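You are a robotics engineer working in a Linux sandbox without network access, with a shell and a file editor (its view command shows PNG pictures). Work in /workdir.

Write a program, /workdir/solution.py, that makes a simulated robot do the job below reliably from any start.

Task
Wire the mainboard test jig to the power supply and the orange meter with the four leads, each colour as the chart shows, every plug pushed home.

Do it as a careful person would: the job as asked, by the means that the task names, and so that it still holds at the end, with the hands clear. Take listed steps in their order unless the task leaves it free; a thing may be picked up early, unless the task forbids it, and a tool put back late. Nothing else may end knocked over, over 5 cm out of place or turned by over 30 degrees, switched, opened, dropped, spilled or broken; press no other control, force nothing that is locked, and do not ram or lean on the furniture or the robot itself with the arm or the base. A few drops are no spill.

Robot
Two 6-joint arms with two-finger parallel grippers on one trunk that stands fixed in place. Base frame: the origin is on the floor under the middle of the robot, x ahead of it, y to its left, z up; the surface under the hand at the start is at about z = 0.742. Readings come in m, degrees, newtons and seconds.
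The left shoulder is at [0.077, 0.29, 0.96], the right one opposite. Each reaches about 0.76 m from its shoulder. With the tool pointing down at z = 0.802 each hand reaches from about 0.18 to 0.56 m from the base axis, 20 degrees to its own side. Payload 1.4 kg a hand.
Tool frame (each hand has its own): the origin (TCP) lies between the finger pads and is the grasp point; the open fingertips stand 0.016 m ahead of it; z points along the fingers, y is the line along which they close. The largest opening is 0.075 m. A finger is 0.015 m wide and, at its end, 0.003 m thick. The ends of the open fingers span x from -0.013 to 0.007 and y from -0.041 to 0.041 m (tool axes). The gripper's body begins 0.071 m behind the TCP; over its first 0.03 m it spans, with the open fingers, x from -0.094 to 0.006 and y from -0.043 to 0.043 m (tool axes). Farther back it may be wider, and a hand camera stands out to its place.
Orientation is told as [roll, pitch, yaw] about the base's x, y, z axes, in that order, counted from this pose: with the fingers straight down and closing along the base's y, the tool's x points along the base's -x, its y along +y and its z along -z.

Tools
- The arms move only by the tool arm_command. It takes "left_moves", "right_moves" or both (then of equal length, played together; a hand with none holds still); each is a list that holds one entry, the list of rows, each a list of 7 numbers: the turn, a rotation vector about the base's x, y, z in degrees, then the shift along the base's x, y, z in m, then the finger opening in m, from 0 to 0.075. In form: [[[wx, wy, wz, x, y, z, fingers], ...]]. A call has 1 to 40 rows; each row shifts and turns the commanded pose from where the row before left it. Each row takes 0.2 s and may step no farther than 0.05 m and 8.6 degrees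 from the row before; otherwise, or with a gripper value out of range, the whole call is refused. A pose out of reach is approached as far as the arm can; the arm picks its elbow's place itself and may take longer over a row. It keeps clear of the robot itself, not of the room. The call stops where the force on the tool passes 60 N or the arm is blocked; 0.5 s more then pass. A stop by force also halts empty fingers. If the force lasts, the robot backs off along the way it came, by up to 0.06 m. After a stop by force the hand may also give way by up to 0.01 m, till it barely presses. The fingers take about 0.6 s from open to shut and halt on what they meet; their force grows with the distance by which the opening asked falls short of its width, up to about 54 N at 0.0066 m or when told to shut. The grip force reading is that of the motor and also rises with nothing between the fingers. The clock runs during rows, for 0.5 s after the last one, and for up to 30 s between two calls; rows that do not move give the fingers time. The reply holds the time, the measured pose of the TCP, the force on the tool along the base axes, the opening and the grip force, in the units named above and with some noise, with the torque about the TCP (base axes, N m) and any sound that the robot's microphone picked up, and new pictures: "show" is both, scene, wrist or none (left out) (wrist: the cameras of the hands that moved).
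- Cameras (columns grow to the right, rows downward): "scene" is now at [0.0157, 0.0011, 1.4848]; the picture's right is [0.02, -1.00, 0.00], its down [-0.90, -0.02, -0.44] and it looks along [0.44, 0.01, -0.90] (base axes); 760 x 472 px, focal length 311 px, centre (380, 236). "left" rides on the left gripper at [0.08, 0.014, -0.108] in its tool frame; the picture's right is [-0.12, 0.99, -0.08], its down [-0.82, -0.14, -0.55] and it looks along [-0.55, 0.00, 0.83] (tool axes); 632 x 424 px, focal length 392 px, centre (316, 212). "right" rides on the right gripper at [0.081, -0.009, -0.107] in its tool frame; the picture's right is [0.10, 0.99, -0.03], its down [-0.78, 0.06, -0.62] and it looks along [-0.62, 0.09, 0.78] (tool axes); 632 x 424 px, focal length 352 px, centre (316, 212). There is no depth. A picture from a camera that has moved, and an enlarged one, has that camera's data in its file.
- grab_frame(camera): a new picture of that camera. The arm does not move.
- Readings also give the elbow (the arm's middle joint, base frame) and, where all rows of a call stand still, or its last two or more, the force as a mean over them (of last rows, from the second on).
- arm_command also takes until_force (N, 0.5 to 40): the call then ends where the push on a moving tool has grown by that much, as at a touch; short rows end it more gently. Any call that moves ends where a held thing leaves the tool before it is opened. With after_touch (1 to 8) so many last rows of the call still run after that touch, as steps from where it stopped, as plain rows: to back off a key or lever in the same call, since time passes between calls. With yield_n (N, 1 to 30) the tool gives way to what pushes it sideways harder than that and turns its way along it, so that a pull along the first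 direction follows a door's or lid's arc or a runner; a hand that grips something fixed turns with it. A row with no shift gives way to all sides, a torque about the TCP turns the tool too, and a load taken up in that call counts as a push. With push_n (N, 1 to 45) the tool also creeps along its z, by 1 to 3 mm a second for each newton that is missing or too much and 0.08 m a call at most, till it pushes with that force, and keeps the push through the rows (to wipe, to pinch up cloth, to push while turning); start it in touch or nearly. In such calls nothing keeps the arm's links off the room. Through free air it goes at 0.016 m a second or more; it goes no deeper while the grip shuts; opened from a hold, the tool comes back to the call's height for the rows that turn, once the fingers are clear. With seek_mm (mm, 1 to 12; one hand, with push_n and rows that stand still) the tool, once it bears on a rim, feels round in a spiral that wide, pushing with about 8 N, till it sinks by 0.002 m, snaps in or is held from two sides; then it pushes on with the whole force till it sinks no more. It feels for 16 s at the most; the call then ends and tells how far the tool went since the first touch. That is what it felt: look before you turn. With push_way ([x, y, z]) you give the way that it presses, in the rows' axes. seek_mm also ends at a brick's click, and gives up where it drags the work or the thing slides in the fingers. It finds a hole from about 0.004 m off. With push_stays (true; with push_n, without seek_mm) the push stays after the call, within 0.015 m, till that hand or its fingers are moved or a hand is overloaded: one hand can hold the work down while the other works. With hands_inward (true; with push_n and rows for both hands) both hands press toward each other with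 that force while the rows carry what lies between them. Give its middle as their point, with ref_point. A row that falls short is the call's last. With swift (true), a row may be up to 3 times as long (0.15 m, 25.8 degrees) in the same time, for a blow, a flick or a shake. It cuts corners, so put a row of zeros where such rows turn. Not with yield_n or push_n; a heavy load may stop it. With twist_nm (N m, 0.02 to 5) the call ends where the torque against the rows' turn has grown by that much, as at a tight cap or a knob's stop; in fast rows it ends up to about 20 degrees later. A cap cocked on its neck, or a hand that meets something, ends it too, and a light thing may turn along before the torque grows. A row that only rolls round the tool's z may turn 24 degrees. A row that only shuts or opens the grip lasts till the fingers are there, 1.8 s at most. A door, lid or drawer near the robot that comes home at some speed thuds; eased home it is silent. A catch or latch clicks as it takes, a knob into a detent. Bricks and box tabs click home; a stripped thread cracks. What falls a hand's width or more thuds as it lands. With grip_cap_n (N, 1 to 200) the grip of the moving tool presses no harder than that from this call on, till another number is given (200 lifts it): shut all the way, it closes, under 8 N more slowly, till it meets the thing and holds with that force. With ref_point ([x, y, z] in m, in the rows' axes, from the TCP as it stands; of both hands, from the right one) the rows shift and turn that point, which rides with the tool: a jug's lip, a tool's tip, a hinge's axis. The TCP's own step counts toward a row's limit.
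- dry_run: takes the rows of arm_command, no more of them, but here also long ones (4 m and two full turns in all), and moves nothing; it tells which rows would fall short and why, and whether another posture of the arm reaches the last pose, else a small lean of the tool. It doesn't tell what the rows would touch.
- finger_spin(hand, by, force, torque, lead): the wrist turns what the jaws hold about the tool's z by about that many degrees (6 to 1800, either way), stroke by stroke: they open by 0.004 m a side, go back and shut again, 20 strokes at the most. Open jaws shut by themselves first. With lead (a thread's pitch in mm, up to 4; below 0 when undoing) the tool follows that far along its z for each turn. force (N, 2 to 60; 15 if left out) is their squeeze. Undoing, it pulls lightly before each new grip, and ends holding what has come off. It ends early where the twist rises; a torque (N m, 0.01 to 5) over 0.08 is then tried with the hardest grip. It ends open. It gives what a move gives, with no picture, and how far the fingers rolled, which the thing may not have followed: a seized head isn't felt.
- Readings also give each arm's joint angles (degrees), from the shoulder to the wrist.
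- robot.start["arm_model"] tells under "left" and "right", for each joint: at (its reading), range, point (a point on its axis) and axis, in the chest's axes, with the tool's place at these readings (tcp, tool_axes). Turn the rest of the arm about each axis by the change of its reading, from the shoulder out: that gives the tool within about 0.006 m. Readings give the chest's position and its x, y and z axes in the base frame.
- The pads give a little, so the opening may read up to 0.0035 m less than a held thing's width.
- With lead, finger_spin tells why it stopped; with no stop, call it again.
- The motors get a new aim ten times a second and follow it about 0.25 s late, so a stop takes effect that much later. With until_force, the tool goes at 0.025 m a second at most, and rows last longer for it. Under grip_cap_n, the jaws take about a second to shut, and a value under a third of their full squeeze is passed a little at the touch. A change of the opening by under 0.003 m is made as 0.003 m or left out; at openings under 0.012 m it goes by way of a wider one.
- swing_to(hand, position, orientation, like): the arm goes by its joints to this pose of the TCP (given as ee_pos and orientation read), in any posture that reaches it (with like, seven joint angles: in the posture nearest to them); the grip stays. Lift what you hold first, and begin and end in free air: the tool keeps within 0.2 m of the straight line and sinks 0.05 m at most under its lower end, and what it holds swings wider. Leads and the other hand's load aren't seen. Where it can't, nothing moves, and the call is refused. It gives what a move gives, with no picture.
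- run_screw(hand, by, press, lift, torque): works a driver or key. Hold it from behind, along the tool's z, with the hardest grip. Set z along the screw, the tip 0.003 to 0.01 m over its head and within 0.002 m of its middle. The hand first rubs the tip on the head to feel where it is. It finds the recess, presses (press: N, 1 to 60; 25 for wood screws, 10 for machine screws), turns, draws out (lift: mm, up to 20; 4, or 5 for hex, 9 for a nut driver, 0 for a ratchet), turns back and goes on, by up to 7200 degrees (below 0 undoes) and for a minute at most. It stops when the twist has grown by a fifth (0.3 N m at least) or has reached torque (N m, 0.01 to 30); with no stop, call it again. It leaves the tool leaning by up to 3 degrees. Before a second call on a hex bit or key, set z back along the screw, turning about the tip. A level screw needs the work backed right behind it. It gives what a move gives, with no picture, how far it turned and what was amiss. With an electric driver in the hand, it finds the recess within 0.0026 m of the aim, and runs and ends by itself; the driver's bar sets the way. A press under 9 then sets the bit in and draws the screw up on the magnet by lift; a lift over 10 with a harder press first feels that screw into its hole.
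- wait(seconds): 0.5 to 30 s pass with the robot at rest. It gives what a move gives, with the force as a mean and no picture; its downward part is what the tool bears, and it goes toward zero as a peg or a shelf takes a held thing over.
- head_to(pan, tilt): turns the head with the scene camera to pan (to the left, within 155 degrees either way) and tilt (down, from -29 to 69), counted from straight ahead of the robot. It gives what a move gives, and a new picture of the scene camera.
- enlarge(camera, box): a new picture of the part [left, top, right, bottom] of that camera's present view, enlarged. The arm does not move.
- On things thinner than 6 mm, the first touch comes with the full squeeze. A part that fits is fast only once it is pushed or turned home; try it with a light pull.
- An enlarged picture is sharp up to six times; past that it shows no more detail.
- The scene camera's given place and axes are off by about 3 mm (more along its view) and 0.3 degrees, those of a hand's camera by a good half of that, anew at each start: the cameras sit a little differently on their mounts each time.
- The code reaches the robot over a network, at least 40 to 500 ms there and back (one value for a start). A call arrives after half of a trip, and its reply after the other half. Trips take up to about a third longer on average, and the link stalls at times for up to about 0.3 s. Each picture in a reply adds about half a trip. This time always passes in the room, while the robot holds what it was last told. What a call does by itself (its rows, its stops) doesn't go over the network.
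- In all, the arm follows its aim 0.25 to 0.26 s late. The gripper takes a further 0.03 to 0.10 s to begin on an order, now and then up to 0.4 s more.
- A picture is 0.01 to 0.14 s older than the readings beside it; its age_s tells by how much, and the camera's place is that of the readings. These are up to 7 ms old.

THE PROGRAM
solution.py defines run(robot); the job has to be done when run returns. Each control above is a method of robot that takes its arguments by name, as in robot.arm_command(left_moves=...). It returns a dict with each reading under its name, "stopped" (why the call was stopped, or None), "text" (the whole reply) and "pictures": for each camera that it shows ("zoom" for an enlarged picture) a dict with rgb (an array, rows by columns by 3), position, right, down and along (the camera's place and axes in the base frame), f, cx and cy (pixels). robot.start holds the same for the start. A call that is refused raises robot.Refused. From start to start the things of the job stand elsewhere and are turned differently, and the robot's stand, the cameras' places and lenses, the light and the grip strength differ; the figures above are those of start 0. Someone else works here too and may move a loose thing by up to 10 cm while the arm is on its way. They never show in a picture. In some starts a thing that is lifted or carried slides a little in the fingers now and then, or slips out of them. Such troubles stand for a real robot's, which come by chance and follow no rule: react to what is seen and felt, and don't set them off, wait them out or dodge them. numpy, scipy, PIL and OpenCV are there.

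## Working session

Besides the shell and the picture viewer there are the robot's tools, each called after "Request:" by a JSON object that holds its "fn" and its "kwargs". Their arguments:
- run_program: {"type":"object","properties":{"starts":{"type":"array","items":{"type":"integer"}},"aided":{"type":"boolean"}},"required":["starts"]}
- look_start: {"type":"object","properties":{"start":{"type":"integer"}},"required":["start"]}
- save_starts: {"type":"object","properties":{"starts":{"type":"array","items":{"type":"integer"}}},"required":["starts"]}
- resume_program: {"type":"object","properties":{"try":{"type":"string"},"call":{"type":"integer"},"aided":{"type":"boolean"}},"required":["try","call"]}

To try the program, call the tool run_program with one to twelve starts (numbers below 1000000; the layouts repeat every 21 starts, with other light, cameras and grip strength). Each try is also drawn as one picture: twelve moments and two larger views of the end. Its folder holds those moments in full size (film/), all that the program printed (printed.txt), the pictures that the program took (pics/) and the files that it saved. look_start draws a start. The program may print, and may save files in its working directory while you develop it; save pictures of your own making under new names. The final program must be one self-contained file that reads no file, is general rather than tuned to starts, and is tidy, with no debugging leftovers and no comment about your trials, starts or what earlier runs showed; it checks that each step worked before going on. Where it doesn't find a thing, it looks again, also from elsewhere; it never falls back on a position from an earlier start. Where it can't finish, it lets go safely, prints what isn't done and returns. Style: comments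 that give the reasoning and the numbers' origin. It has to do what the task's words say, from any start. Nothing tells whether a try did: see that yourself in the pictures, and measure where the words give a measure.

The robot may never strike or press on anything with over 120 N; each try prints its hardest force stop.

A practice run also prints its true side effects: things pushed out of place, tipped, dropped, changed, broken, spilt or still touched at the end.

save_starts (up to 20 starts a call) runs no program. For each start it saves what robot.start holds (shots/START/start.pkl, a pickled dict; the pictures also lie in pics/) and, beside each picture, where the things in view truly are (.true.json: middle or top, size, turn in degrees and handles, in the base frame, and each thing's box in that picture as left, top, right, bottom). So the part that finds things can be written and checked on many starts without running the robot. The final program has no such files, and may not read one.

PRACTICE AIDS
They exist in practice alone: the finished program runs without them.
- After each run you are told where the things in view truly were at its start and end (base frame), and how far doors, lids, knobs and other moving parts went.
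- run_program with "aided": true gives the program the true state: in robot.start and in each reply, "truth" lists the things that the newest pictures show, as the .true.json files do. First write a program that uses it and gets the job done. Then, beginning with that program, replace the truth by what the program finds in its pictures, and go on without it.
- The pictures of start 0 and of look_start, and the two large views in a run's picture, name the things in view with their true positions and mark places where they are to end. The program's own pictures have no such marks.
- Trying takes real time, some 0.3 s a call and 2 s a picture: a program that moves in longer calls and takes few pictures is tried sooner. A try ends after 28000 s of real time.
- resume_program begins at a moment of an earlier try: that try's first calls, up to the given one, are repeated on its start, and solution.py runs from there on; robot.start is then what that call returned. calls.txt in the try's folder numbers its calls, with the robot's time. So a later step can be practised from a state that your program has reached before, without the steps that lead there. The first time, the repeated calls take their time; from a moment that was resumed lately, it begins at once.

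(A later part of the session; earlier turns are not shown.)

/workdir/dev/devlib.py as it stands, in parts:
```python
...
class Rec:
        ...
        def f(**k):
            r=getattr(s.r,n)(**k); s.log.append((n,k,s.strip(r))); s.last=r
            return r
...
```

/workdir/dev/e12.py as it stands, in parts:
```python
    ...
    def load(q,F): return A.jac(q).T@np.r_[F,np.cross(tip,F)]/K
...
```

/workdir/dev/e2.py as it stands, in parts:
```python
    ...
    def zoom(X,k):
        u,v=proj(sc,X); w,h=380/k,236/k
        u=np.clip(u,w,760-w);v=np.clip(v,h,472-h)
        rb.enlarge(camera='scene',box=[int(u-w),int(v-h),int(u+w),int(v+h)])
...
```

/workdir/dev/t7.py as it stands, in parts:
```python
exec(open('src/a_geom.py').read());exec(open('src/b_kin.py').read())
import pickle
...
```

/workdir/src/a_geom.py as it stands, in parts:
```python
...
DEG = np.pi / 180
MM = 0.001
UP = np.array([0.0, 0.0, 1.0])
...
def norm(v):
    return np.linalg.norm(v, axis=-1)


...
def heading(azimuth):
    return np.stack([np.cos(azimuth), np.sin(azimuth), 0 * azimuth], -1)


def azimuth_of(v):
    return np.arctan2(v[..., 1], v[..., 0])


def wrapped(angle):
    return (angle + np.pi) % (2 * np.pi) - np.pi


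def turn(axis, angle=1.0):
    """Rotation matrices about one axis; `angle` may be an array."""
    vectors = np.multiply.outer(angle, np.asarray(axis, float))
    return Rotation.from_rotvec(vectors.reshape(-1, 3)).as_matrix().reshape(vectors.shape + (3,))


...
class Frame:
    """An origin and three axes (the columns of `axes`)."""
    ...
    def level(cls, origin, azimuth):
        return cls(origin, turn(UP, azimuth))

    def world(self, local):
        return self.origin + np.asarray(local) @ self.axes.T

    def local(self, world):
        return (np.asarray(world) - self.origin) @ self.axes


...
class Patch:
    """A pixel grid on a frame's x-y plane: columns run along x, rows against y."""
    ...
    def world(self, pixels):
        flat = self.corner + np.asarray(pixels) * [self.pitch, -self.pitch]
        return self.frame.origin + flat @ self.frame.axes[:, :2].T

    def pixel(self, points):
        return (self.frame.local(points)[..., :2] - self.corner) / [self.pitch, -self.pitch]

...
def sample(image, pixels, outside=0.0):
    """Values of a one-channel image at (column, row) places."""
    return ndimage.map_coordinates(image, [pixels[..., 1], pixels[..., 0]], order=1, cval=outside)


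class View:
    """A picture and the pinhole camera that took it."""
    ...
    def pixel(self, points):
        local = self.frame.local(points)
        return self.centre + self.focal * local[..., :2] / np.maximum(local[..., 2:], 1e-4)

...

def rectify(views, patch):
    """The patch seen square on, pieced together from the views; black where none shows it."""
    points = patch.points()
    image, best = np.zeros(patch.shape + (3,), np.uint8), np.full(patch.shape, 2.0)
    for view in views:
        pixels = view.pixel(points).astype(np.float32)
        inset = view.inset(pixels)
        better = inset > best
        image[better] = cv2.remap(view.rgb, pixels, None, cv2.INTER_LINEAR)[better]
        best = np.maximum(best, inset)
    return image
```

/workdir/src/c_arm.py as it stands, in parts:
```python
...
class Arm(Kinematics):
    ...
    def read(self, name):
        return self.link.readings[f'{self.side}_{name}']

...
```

```bash
cd /workdir && cat > dev/off.py <<'EOF'
import sys,json,glob,os,pickle,time
import numpy as np, cv2
np.set_printoptions(precision=4,suppress=True,linewidth=220)
_src=''.join(open(f).read() for f in sorted(glob.glob('/workdir/src/*.py')))
open('/tmp/all_src.py','w').write(_src)
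exec(compile(_src,'/tmp/all_src.py','exec'))
def loadpic(f):
    p=json.load(open(f[:-4]+'.json')); p['rgb']=cv2.imread(f)[...,::-1].copy(); return p
def loadview(f): return View(loadpic(f))
def show(ims,cols=2,out='/workdir/view/a.png',s=1):
    ims=[i if i.ndim==3 else np.dstack([i]*3) for i in ims]
    ims=[np.clip(i,0,255).astype(np.uint8) for i in ims]
    if s!=1: ims=[cv2.resize(i,None,fx=s,fy=s,interpolation=cv2.INTER_AREA if s<1 else cv2.INTER_CUBIC) for i in ims]
    h=max(i.shape[0] for i in ims);w=max(i.shape[1] for i in ims)
    ims=[np.pad(i,((0,h-i.shape[0]),(0,w-i.shape[1]),(0,0))) for i in ims]
    while len(ims)%cols: ims.append(ims[0]*0)
    cv2.imwrite(out,np.vstack([np.hstack(ims[i:i+cols]) for i in range(0,len(ims),cols)])[...,::-1])
def survey_data(n,run='020'):
    d=f'/workdir/runs/{run}_start{n}'
    Z=[loadview(f) for f in sorted(glob.glob(d+'/pics/*zoom.png'))]
    whole=loadview(sorted(glob.glob(d+'/pics/*scene.png'))[-1])
    log=pickle.load(open(d+'/log.pkl','rb'))
    return whole,Z,log[4][2]['truth']
EOF
cat > /tmp/t.py <<'EOF'
exec(open('/workdir/dev/off.py').read())
whole,Z,truth=survey_data(int(sys.argv[1]))
print([ (t['name']) for t in truth])
P=Patch(Frame.level([0,0,0.748],-90*DEG),(-0.62,0.62),(0.1,0.8),0.0008)
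show([rectify(Z[:6],P)],1)
EOF
python3 /tmp/t.py 3
```

```text
['red patch lead', 'red banana plug', 'red banana plug', 'yellow patch lead', 'yellow banana plug', 'yellow banana plug', 'black patch lead', 'black banana plug', 'black banana plug', 'blue patch lead', 'blue banana plug', 'blue banana plug', 'door lever']
```

View /workdir/view/a.png

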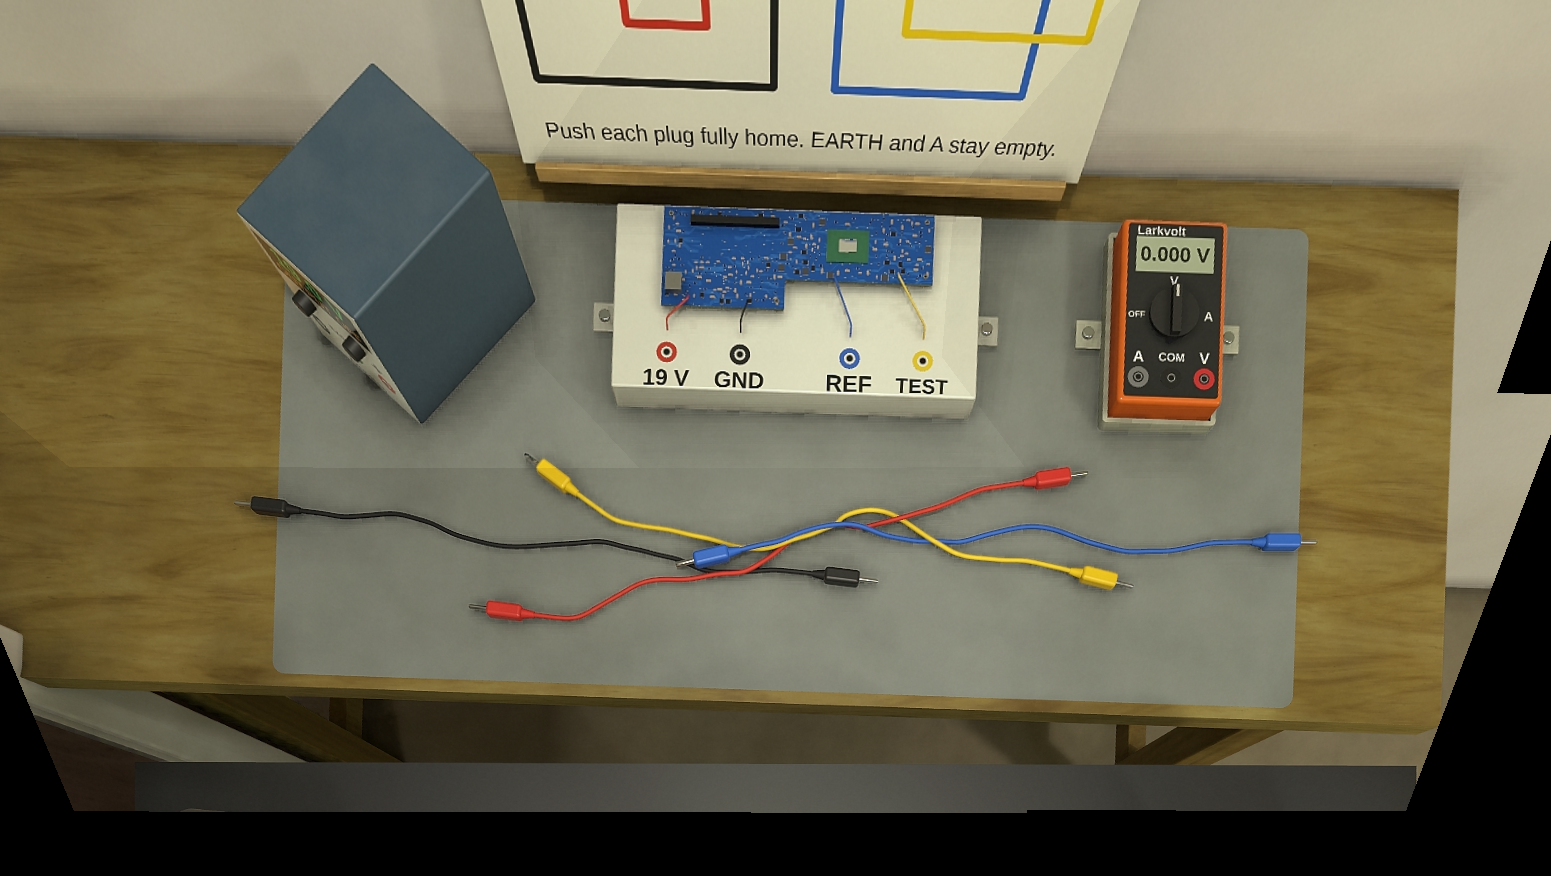

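```bash
cd /workdir && cat > /tmp/t.py <<'EOF'
exec(open('/workdir/dev/off.py').read())
ims=[]
for n in [21,1,2,4,5,6,7,8,9]:
    whole,Z,truth=survey_data(n)
    P=Patch(Frame.level([0,0,0.748],-90*DEG),(-0.62,0.58),(0.13,0.8),0.0009)
    ims.append(rectify(Z[:6],P))
show(ims,3,s=0.5)
EOF
python3 /tmp/t.py
```

```text
(no output)
```

View /workdir/view/a.png

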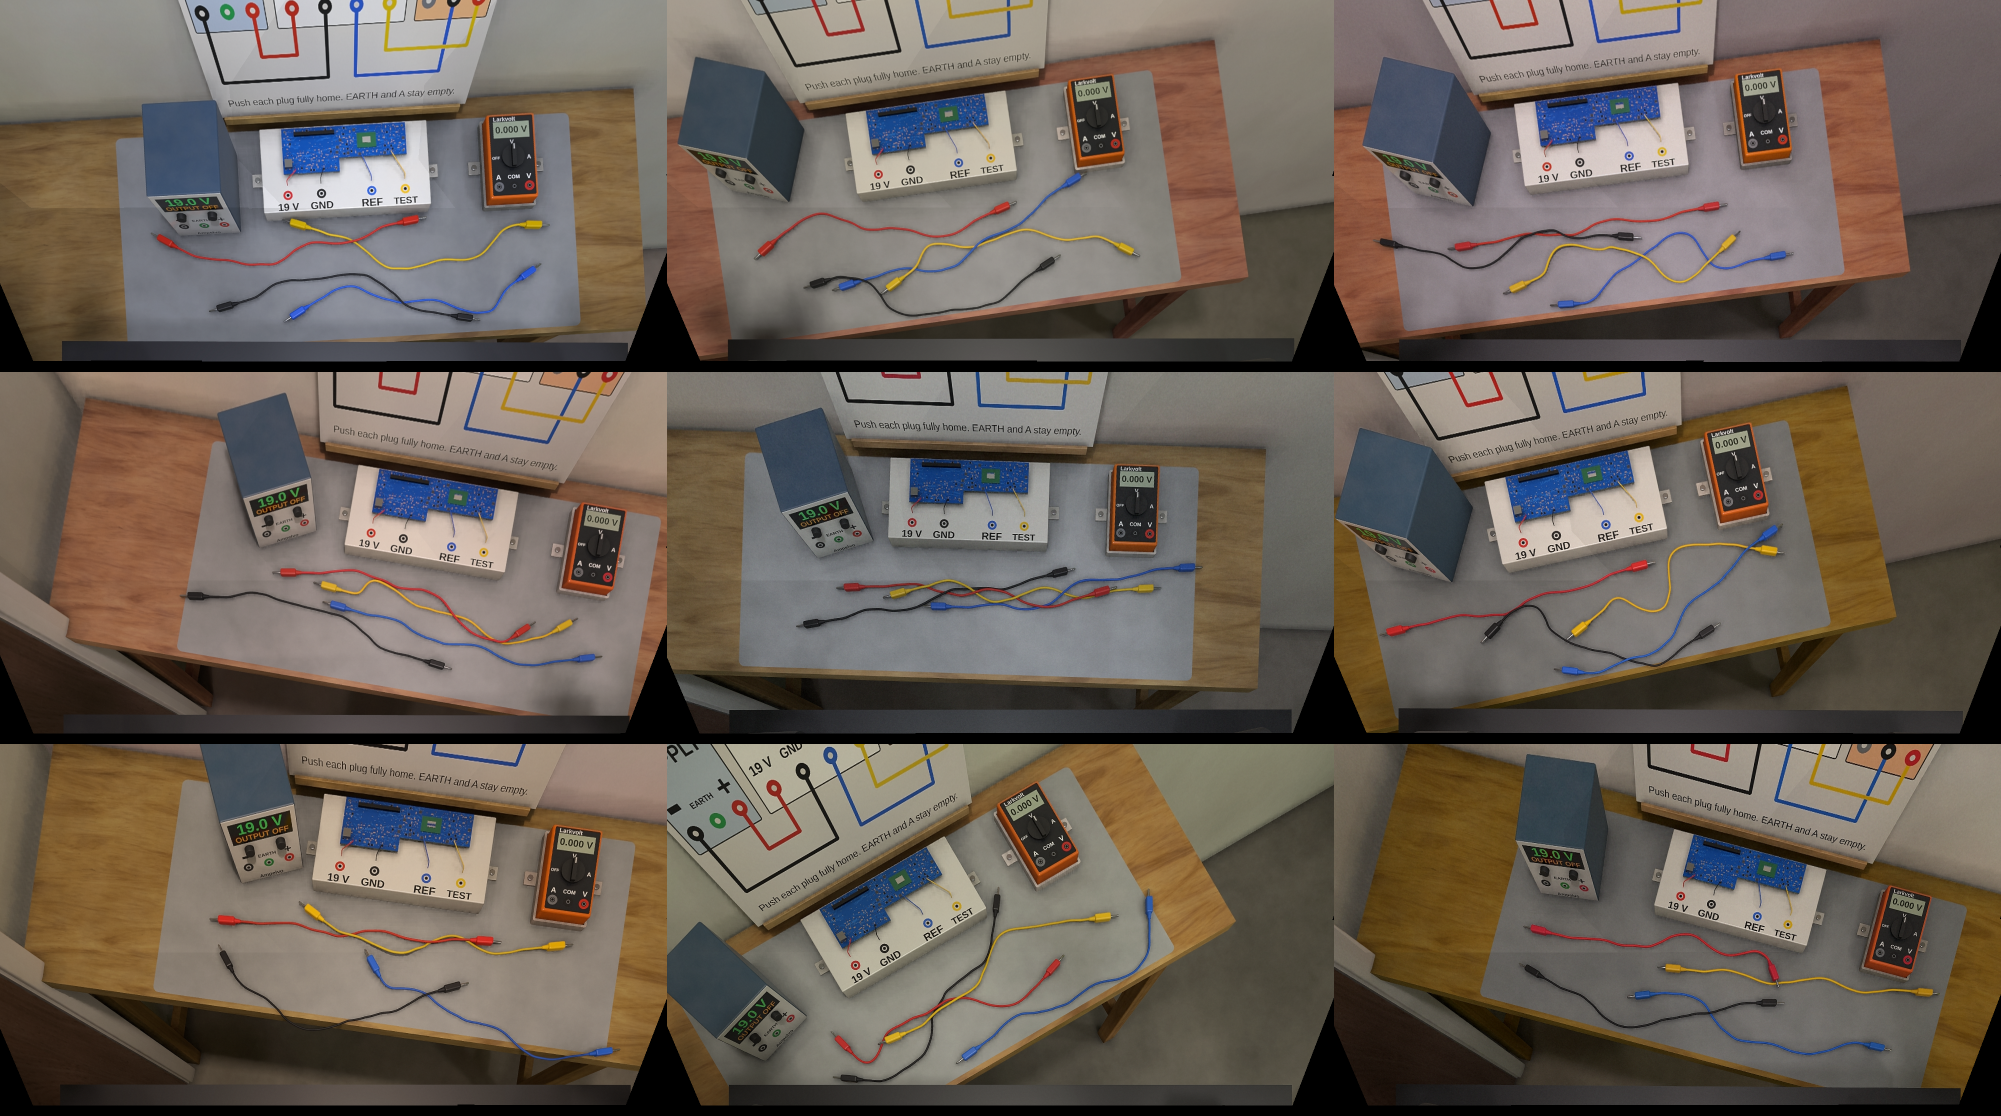

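```bash
cd /workdir && cat > /tmp/t.py <<'EOF'
exec(open('/workdir/dev/off.py').read())
for n in [21,1,2,3,4,5,6,7,8,9]:
    whole,Z,truth=survey_data(n)
    pl=[t for t in truth if 'plug' in t['name']]
    z=np.median([t['centre'][2] for t in pl])
    P=Patch(Frame.level([0,0,z+0.005],-90*DEG),(-0.62,0.62),(0.13,0.8),0.001)
    im=rectify(Z[:6],P)
    out={}
    for t in pl:
        c=P.pixel(t['centre']).round().astype(int)
        out.setdefault(t['name'].split()[0],[]).append(np.median(im[c[1]-2:c[1]+3,c[0]-2:c[0]+3].reshape(-1,3),0).astype(int).tolist())
    c=P.pixel(np.mean([t['centre'] for t in pl],0)).astype(int)
    mat=np.median(im[c[1]-50:c[1]+50,c[0]-150:c[0]+150].reshape(-1,3),0)
    hsv=cv2.cvtColor(im,cv2.COLOR_RGB2HSV)
    m=cv2.morphologyEx(((hsv[...,1]>70)&((hsv[...,0]<30)|(hsv[...,0]>170))&(hsv[...,2]>60)).astype(np.uint8),cv2.MORPH_OPEN,np.ones((31,31)))>0
    print(n,out,'mat',mat,'wood',np.median(im[m],0),np.percentile(im[m],98,axis=0))
print([t['name'] for t in json.load(open('shots/3/pics/000_scene.true.json'))] if os.path.exists('shots/3/pics/000_scene.true.json') else os.listdir('shots/3'))
EOF
python3 /tmp/t.py; python3 - <<'EOF'
import json,glob
for n in range(11):
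    for f in glob.glob(f'/workdir/shots/{n}/**/*scene*.true.json',recursive=True):
        j=json.load(open(f)); j=j if isinstance(j,list) else j.get('things',j)
        print(n,[t for t in j if 'plug' not in t['name'] and 'lead' not in t['name'] and 'door' not in t['name']])
EOF
```

```text
21 {'red': [[171, 36, 27], [194, 45, 35]], 'yellow': [[200, 169, 6], [197, 163, 2]], 'black': [[39, 40, 44], [44, 45, 49]], 'blue': [[56, 96, 219], [41, 87, 210]]} mat [134. 136. 146.] wood [115.  90.  59.] [139. 113.  76.]
1 {'red': [[183, 70, 59], [187, 59, 47]], 'yellow': [[204, 168, 51], [200, 166, 44]], 'black': [[36, 34, 32], [51, 50, 48]], 'blue': [[54, 88, 169], [51, 87, 170]]} mat [144. 139. 134.] wood [134.  87.  67.] [150. 102.  80.]
2 {'red': [[168, 46, 47], [190, 52, 54]], 'yellow': [[203, 157, 39], [215, 169, 43]], 'black': [[37, 33, 33], [49, 46, 48]], 'blue': [[59, 93, 178], [54, 90, 177]]} mat [146. 135. 140.] wood [144.  88.  64.] [159. 103.  77.]
3 {'red': [[201, 58, 47], [210, 64, 51]], 'yellow': [[220, 181, 31], [234, 194, 38]], 'black': [[40, 35, 30], [59, 57, 50]], 'blue': [[69, 110, 184], [59, 106, 184]]} mat [130. 130. 115.] wood [115.  95.  46.] [139. 118.  76.]
4 {'red': [[157, 56, 48], [138, 86, 80]], 'yellow': [[202, 159, 53], [129, 114, 81]], 'black': [[40, 34, 33], [57, 52, 51]], 'blue': [[63, 91, 142], [76, 85, 123]]} mat [153. 139. 135.] wood [142.  94.  65.] [159. 125. 101.]
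5 {'red': [[131, 42, 42], [123, 36, 36]], 'yellow': [[150, 127, 42], [156, 135, 43]], 'black': [[31, 31, 33], [30, 33, 34]], 'blue': [[41, 71, 138], [42, 62, 100]]} mat [120. 122. 126.] wood [107.  88.  60.] [121. 101.  71.]
6 {'red': [[100, 69, 66], [193, 49, 48]], 'yellow': [[168, 132, 46], [168, 126, 15]], 'black': [[79, 76, 75], [54, 49, 49]], 'blue': [[57, 76, 99], [41, 85, 175]]} mat [124. 118. 114.] wood [116.  83.  30.] [128.  96.  48.]
7 {'red': [[207, 45, 35], [212, 51, 42]], 'yellow': [[231, 173, 10], [221, 162, 3]], 'black': [[42, 36, 32], [52, 45, 40]], 'blue': [[57, 99, 187], [44, 88, 174]]} mat [153. 140. 127.] wood [132.  96.  49.] [148. 113.  76.]
8 {'red': [[178, 47, 43], [176, 48, 43]], 'yellow': [[214, 171, 33], [208, 166, 24]], 'black': [[40, 38, 35], [40, 37, 34]], 'blue': [[67, 105, 180], [49, 91, 166]]} mat [141. 138. 126.] wood [144. 105.  55.] [160. 123.  70.]
9 {'red': [[167, 33, 47], [171, 36, 49]], 'yellow': [[185, 135, 27], [84, 81, 69]], 'black': [[29, 28, 27], [37, 35, 34]], 'blue': [[35, 77, 142], [83, 86, 99]]} mat [103. 100.  95.] wood [101.  72.  23.] [118.  87.  44.]
0 [{'name': 'small power supply', 'centre': [0.447, 0.247, 0.806], 'size': [0.113, 0.15, 0.126], 'yaw': -87.0, 'tilt': 0, 'foot_top_z': [0.743, 0.869], 'box': [253, 160, 315, 232]}, {'name': 'orange meter', 'centre': [0.504, -0.289, 0.76], 'size': [0.084, 0.146, 0.036], 'yaw': -86.0, 'tilt': 0, 'foot_top_z': [0.743, 0.778], 'box': [476, 168, 511, 218]}]
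1 [{'name': 'small power supply', 'centre': [0.508, 0.439, 0.804], 'size': [0.109, 0.145, 0.122], 'yaw': -102.0, 'tilt': 0, 'foot_top_z': [0.743, 0.865], 'box': [262, 127, 327, 191]}, {'name': 'orange meter', 'centre': [0.566, -0.149, 0.76], 'size': [0.081, 0.141, 0.035], 'yaw': -82.0, 'tilt': 0, 'foot_top_z': [0.743, 0.778], 'box': [491, 184, 524, 233]}]
2 [{'name': 'small power supply', 'centre': [0.513, 0.42, 0.796], 'size': [0.114, 0.151, 0.128], 'yaw': -103.0, 'tilt': 0, 'foot_top_z': [0.732, 0.86], 'box': [304, 102, 365, 181]}, {'name': 'orange meter', 'centre': [0.587, -0.148, 0.751], 'size': [0.084, 0.147, 0.036], 'yaw': -83.0, 'tilt': 0, 'foot_top_z': [0.732, 0.769], 'box': [514, 196, 552, 238]}]
3 [{'name': 'orange meter', 'centre': [0.532, -0.305, 0.757], 'size': [0.081, 0.141, 0.035], 'yaw': -92.0, 'tilt': 0, 'foot_top_z': [0.739, 0.774], 'box': [442, 182, 473, 209]}, {'name': 'small power supply', 'centre': [0.543, 0.281, 0.8], 'size': [0.109, 0.145, 0.122], 'yaw': -132.0, 'tilt': 0, 'foot_top_z': [0.739, 0.862], 'box': [211, 161, 254, 223]}]
4 [{'name': 'small power supply', 'centre': [0.564, 0.124, 0.808], 'size': [0.109, 0.145, 0.122], 'yaw': -73.0, 'tilt': 0, 'foot_top_z': [0.747, 0.869], 'box': [257, 196, 275, 217]}, {'name': 'orange meter', 'centre': [0.474, -0.433, 0.764], 'size': [0.081, 0.141, 0.035], 'yaw': -100.0, 'tilt': 0, 'foot_top_z': [0.747, 0.781], 'box': [458, 171, 499, 213]}]
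5 [{'name': 'small power supply', 'centre': [0.536, 0.316, 0.806], 'size': [0.108, 0.143, 0.121], 'yaw': -73.0, 'tilt': 0, 'foot_top_z': [0.746, 0.866], 'box': [269, 139, 322, 211]}, {'name': 'orange meter', 'centre': [0.537, -0.218, 0.763], 'size': [0.08, 0.139, 0.034], 'yaw': -92.0, 'tilt': 0, 'foot_top_z': [0.746, 0.78], 'box': [483, 188, 518, 241]}]
6 [{'name': 'small power supply', 'centre': [0.502, 0.457, 0.796], 'size': [0.115, 0.153, 0.129], 'yaw': -105.0, 'tilt': 0, 'foot_top_z': [0.731, 0.861], 'box': [310, 115, 361, 165]}]
7 [{'name': 'orange meter', 'centre': [0.548, -0.388, 0.762], 'size': [0.086, 0.15, 0.037], 'yaw': -98.0, 'tilt': 0, 'foot_top_z': [0.744, 0.78], 'box': [432, 149, 475, 188]}, {'name': 'small power supply', 'centre': [0.628, 0.147, 0.808], 'size': [0.116, 0.154, 0.13], 'yaw': -76.0, 'tilt': 0, 'foot_top_z': [0.744, 0.873], 'box': [218, 141, 274, 212]}]
8 [{'name': 'small power supply', 'centre': [0.314, 0.451, 0.812], 'size': [0.112, 0.149, 0.126], 'yaw': -43.0, 'tilt': 0, 'foot_top_z': [0.749, 0.874], 'box': [199, 143, 283, 245]}]
9 [{'name': 'orange meter', 'centre': [0.461, -0.387, 0.757], 'size': [0.08, 0.139, 0.034], 'yaw': -104.0, 'tilt': 0, 'foot_top_z': [0.739, 0.774], 'box': [499, 193, 524, 240]}, {'name': 'small power supply', 'centre': [0.592, 0.193, 0.8], 'size': [0.107, 0.143, 0.12], 'yaw': -97.0, 'tilt': 0, 'foot_top_z': [0.739, 0.86], 'box': [286, 175, 325, 203]}]
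10 [{'name': 'orange meter', 'centre': [0.536, -0.269, 0.759], 'size': [0.085, 0.149, 0.037], 'yaw': -85.0, 'tilt': 0, 'foot_top_z': [0.741, 0.778], 'box': [479, 138, 519, 197]}, {'name': 'small power supply', 'centre': [0.482, 0.319, 0.806], 'size': [0.115, 0.153, 0.129], 'yaw': -27.0, 'tilt': 0, 'foot_top_z': [0.741, 0.87], 'box': [177, 136, 267, 223]}]Traceback (most recent call last):
  File "/tmp/t.py", line 17, in <module>
    print([t['name'] for t in json.load(open('shots/3/pics/000_scene.true.json'))] if os.path.exists('shots/3/pics/000_scene.true.json') else os.listdir('shots/3'))
           ~^^^^^^^^
TypeError: string indices must be integers, not 'str'
```

```bash
cd /workdir && cat > /tmp/t.py <<'EOF'
exec(open('/workdir/dev/off.py').read())
ims=[]
for n in [3,8]:
    whole,Z,truth=survey_data(n)
    ims.append(Z[6].rgb)
for n,c in [(4,(0.43,-0.425)),(5,(0.48,-0.218))]:
    whole,Z,truth=survey_data(n)
    P=Patch(Frame.level([c[0],c[1],0.781],-90*DEG),(-0.29,0.06),(-0.04,0.08),0.00046)
    ims.append(rectify(Z[:6],P))
show(ims,2)
EOF
python3 /tmp/t.py
```

```text
(no output)
```

View /workdir/view/a.png

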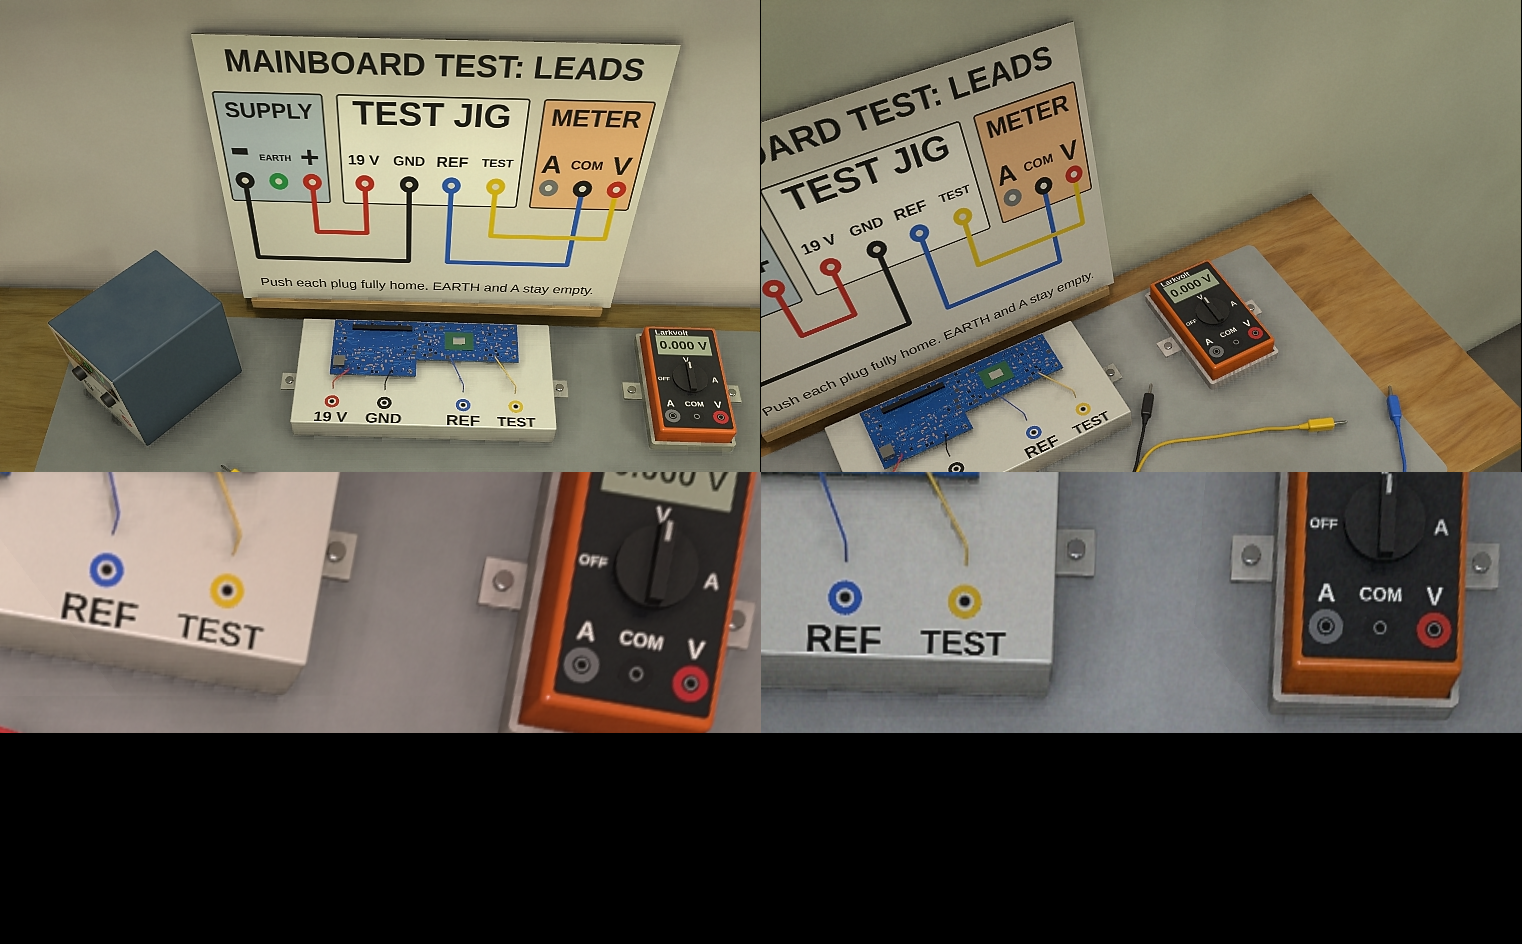

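```bash
cd /workdir && python3 - <<'EOF'
s=open('src/a_geom.py').read()
i=s.index('def rectify(')
s=s[:i]+'''def rectify(views, patch):
    """The patch seen square on, each pixel from the sharpest view that shows it; black where none does."""
    points = patch.points()
    image, best = np.zeros(patch.shape + (3,), np.uint8), np.zeros(patch.shape)
    for view in views:
        pixels = view.pixel(points).astype(np.float32)
        inset = view.inset(pixels)
        rank = np.where(inset > 2, view.focal + inset, 0)
        better = rank > best
        image[better] = cv2.remap(view.rgb, pixels, None, cv2.INTER_LINEAR)[better]
        best = np.maximum(best, rank)
    return image


'''
open('src/a_geom.py','w').write(s)
EOF
cat > src/d_see.py <<'EOF'
# ---------------------------------------------------------------- finding things in pictures

# Colours of the leads, and of the supply's case, as multiples of the grey mat's red, green and blue.
LEAD_COLOURS = {'red': (1.3, 0.38, 0.35), 'black': (0.31, 0.3, 0.3),
                'blue': (0.38, 0.68, 1.35), 'yellow': (1.5, 1.25, 0.24)}
CASE_COLOUR = (0.55, 0.7, 0.84)

Ring = namedtuple('Ring', 'point score colour')


def disc(diameter):
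    return cv2.getStructuringElement(cv2.MORPH_ELLIPSE, (int(diameter) | 1,) * 2)


def opened(mask, diameter):
    return cv2.morphologyEx(np.uint8(mask), cv2.MORPH_OPEN, disc(diameter)) > 0


def grown(mask, diameter):
    return cv2.dilate(np.uint8(mask), disc(diameter)) > 0


def largest_part(mask):
    labels, count = ndimage.label(mask)
    return labels == 1 + np.argmax(np.bincount(labels.ravel())[1:]) if count else mask


def pixels_of(mask):
    return np.argwhere(mask)[:, ::-1]


def peaks(score, least, spacing):
    """Local maxima of a score image as (column, row), the highest first."""
    score = np.float32(score)
    found = pixels_of((score > least) & (score == cv2.dilate(score, disc(2 * spacing))))
    return found[np.argsort(-score[found[:, 1], found[:, 0]])]


def colour_name(rgb):
    """The nearest printed colour; black, grey and white are all 'plain'."""
    if np.ptp(rgb) < 0.3 * (max(rgb) + 20):
        return 'plain'
    hue = cv2.cvtColor(np.float32([[rgb]]), cv2.COLOR_RGB2HSV)[0, 0, 0]
    hues = {'red': 0, 'yellow': 48, 'green': 135, 'blue': 220}
    return min(hues, key=lambda name: abs(wrapped((hue - hues[name]) * DEG)))


def find_rings(views, patch, radius, least=0.5):
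    """Sockets and printed rings: places where the colour depends mostly on the distance from the middle."""
    image = np.float32(rectify(views, patch))
    reach = round(1.2 * radius / patch.pitch)
    distance = np.hypot(*np.mgrid[-reach - 1:reach + 2, -reach - 1:reach + 2])
    circles = np.maximum(1 - np.abs(distance - np.arange(reach + 1)[:, None, None]), 0)
    circles /= circles.sum()

    def power(kernel):
        return (cv2.filter2D(image, -1, kernel) ** 2).sum(-1) / kernel.sum()

    flat = power(circles.sum(0))
    variance = cv2.filter2D((image ** 2).sum(-1), -1, circles.sum(0)) - flat
    score = (sum(power(circle) for circle in circles) - flat) / (variance + 60)     # 60: the cameras' grain
    rings = []
    for pixel in peaks(score, least, reach)[:60]:
        before, after = sample(score, pixel - np.eye(2)), sample(score, pixel + np.eye(2))
        top = score[pixel[1], pixel[0]]
        middle = pixel + (after - before) / (2 * (2 * top - before - after) + 1e-9)     # the parabola's vertex
        band = middle + 0.76 * radius / patch.pitch * heading(np.arange(16) * np.pi / 8)[:, :2]
        rgb = [np.median(sample(image[..., channel], band)) for channel in range(3)]
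        rings.append(Ring(patch.world(middle), top, colour_name(rgb)))
    return rings


def find_row(rings, offsets, colours, rightward):
    """The rings, from left to right, that stand in a row with about these offsets and have these colours."""
    points, rows = np.array([ring.point for ring in rings]), []
    for first, last in itertools.permutations(points, 2):
        if (last - first) @ rightward > 0 and abs(norm(last - first) / np.ptp(offsets) - 1) < 0.12:
            expected = first + np.outer((offsets - offsets[0]) / np.ptp(offsets), last - first)
            misses = norm(expected[:, None] - points)
            row = [rings[i] for i in misses.argmin(1)]
            if misses.min(1).max() < 3 * MM and sorted(ring.colour for ring in row) == sorted(colours):
                rows.append(row)
    return max(rows, key=lambda row: sum(ring.score for ring in row), default=None)


def misfit(image, colour, darkest, brightest):
    """Each pixel's distance from a colour that may be lit more or less brightly."""
    colour = np.float32(colour)
    shade = np.clip((image * colour).sum(-1) / ((colour ** 2).sum(-1) + 1e-6), darkest, brightest)
    return norm(image - shade[..., None] * colour)


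def lead_maps(image, mat):
    """For each lead colour, how surely (0 to 1) each pixel has it rather than another's or the background's."""
    small = cv2.medianBlur(cv2.resize(image, None, fx=0.25, fy=0.25, interpolation=cv2.INTER_AREA), 15)
    background = np.float32(cv2.resize(small, image.shape[1::-1]) / mat)
    image = np.float32(cv2.GaussianBlur(image, (0, 0), 0.6) / mat)
    misfits = {name: misfit(image, colour, 0.5, 1.3) for name, colour in LEAD_COLOURS.items()}
    misfits['background'] = np.minimum(misfit(image, background, 0.7, 1.1), misfit(image, (1, 1, 1), 0.75, 2))
    maps = {}
    for name in LEAD_COLOURS:
        others = np.min([value for other, value in misfits.items() if other != name], axis=0)
        maps[name] = np.clip(0.5 + (others - misfits[name] - 0.04) / (others + misfits[name] + 0.04), 0, 1)
    return maps


def fit_shape(image, patch, shape, points, azimuths):
    """The level pose near the given candidates at which a shape's weighted samples of the image sum highest.

    `shape` gives sample places and weights for an azimuth. Returns the score, the place and the azimuth."""
    def score(point, azimuth):
        places, weights = shape(azimuth)
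        return sample(image, patch.pixel(point[..., None, :] + places @ turn(UP, azimuth)[:, :2].T)) @ weights

    scores = np.array([score(points, azimuth) for azimuth in azimuths])
    a, p = np.unravel_index(scores.argmax(), scores.shape)

    def pose(x):
        return points[p] + [x[0] * MM, x[1] * MM, 0], azimuths[a] + x[2] * 2 * DEG

    best = minimize(lambda x: -score(*pose(x)), np.zeros(3), method='Nelder-Mead',
                    options={'initial_simplex': np.eye(4, 3), 'xatol': 0.05})
    return -best.fun, *pose(best.x)


EOF
cat > /tmp/t.py <<'EOF'
exec(open('/workdir/dev/off.py').read())
ims=[]
for n in [21,1,2,3,4,5,6,7,8,9]:
    whole,Z,truth=survey_data(n)
    zt=np.median([t['foot_top_z'][0] for t in truth if 'plug' in t['name']])
    t0=time.time()
    P=Patch(Frame.level([0,0,zt+0.028],-90*DEG),(-0.6,0.6),(0.25,0.75),0.0008)
    R=find_rings(Z[:6],P,0.0085,0.4)
    j=find_row(R,np.array([-103,-44,44,103])*MM,['red','plain','blue','yellow'],np.array([0,-1,0]))
    m=find_row(R,np.array([-26,0,26])*MM,['red','plain','plain'],np.array([0,-1,0]))
    F=Frame.level((j[0].point+j[3].point)/2-0.028*UP,azimuth_of(j[3].point-j[0].point))
    s=norm(j[3].point-j[0].point)/0.206
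    print(n,round(time.time()-t0,1),len(R),round(s,3),[round(r.score,2) for r in j+m],[round(r.score,2) for r in R if not any(r is x for x in j+m)][:3],np.round(F.local([r.point for r in j+m])[:,:2]*1e3/s,1).tolist())
    if n in (3,8):
        C=Frame(F.world([0,0.125*s,0]),F.axes@turn([1,0,0],82.7*DEG))
        ims.append(rectify(Z+[whole],Patch(C,(-0.3,0.3),(0,0.38),0.001)))
        ims.append(rectify(Z+[whole],Patch(Frame(F.origin,F.axes),(-0.5,0.5),(-0.3,0.2),0.001)))
show(ims,2)
EOF
python3 /tmp/t.py
```

```text
21 1.9 27 0.996 [np.float64(0.87), np.float64(0.86), np.float64(0.89), np.float64(0.88), np.float64(0.84), np.float64(0.72), np.float64(0.9)] [np.float64(0.74), np.float64(0.74), np.float64(0.73)] [[-103.0, -0.0], [-44.1, -0.0], [44.1, -0.1], [103.0, 0.0], [267.9, -6.6], [294.5, -6.6], [321.0, -6.6]]
1 1.8 25 0.961 [np.float64(0.87), np.float64(0.87), np.float64(0.87), np.float64(0.9), np.float64(0.88), np.float64(0.72), np.float64(0.89)] [np.float64(0.73), np.float64(0.67), np.float64(0.63)] [[-103.0, 0.0], [-44.1, -0.0], [44.2, -0.0], [103.0, 0.0], [277.6, -6.3], [304.3, -6.2], [330.7, -6.3]]
2 1.8 26 0.998 [np.float64(0.87), np.float64(0.89), np.float64(0.86), np.float64(0.88), np.float64(0.88), np.float64(0.71), np.float64(0.87)] [np.float64(0.68), np.float64(0.62), np.float64(0.6)] [[-103.0, 0.0], [-44.2, 0.0], [44.2, -0.0], [103.0, 0.0], [264.6, -6.3], [291.2, -6.2], [317.8, -6.4]]
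3 1.8 17 0.97 [np.float64(0.86), np.float64(0.81), np.float64(0.85), np.float64(0.84), np.float64(0.75), np.float64(0.62), np.float64(0.84)] [np.float64(0.65), np.float64(0.5), np.float64(0.49)] [[-103.0, -0.0], [-44.1, 0.0], [44.1, 0.0], [103.0, 0.0], [276.6, -6.4], [303.3, -6.3], [329.7, -6.3]]
4 1.9 26 0.963 [np.float64(0.86), np.float64(0.87), np.float64(0.87), np.float64(0.88), np.float64(0.84), np.float64(0.75), np.float64(0.87)] [np.float64(0.73), np.float64(0.62), np.float64(0.61)] [[-103.0, -0.0], [-44.2, -0.1], [44.1, -0.0], [103.0, -0.0], [277.3, -6.3], [304.1, -6.3], [330.6, -6.4]]
5 1.9 20 0.945 [np.float64(0.86), np.float64(0.85), np.float64(0.79), np.float64(0.9), np.float64(0.82), np.float64(0.61), np.float64(0.83)] [np.float64(0.7), np.float64(0.57), np.float64(0.56)] [[-103.0, -0.0], [-44.2, 0.0], [44.2, 0.0], [103.0, 0.0], [280.9, -6.2], [307.3, -6.1], [334.0, -6.2]]
6 1.8 26 1.02 [np.float64(0.84), np.float64(0.88), np.float64(0.88), np.float64(0.92), np.float64(0.81), np.float64(0.67), np.float64(0.84)] [np.float64(0.6), np.float64(0.58), np.float64(0.53)] [[-103.0, 0.0], [-44.1, -0.0], [44.2, -0.1], [103.0, 0.0], [260.5, -6.2], [287.2, -6.0], [313.8, -6.2]]
7 1.9 29 1.033 [np.float64(0.85), np.float64(0.89), np.float64(0.87), np.float64(0.88), np.float64(0.81), np.float64(0.68), np.float64(0.85)] [np.float64(0.72), np.float64(0.66), np.float64(0.64)] [[-103.0, 0.0], [-44.2, -0.1], [44.1, -0.1], [103.0, 0.0], [260.1, -6.0], [286.8, -5.9], [313.5, -6.1]]
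8 1.9 40 0.985 [np.float64(0.8), np.float64(0.87), np.float64(0.86), np.float64(0.85), np.float64(0.78), np.float64(0.53), np.float64(0.83)] [np.float64(0.88), np.float64(0.87), np.float64(0.87)] [[-103.0, 0.0], [-44.1, -0.1], [44.2, -0.0], [103.0, -0.0], [269.4, -6.4], [296.1, -6.4], [322.6, -6.5]]
9 2.0 22 0.945 [np.float64(0.8), np.float64(0.83), np.float64(0.82), np.float64(0.87), np.float64(0.75), np.float64(0.61), np.float64(0.85)] [np.float64(0.7), np.float64(0.58), np.float64(0.56)] [[-103.0, -0.0], [-44.0, 0.0], [44.2, -0.0], [103.0, -0.0], [281.8, -6.2], [308.3, -6.1], [334.6, -6.3]]
```

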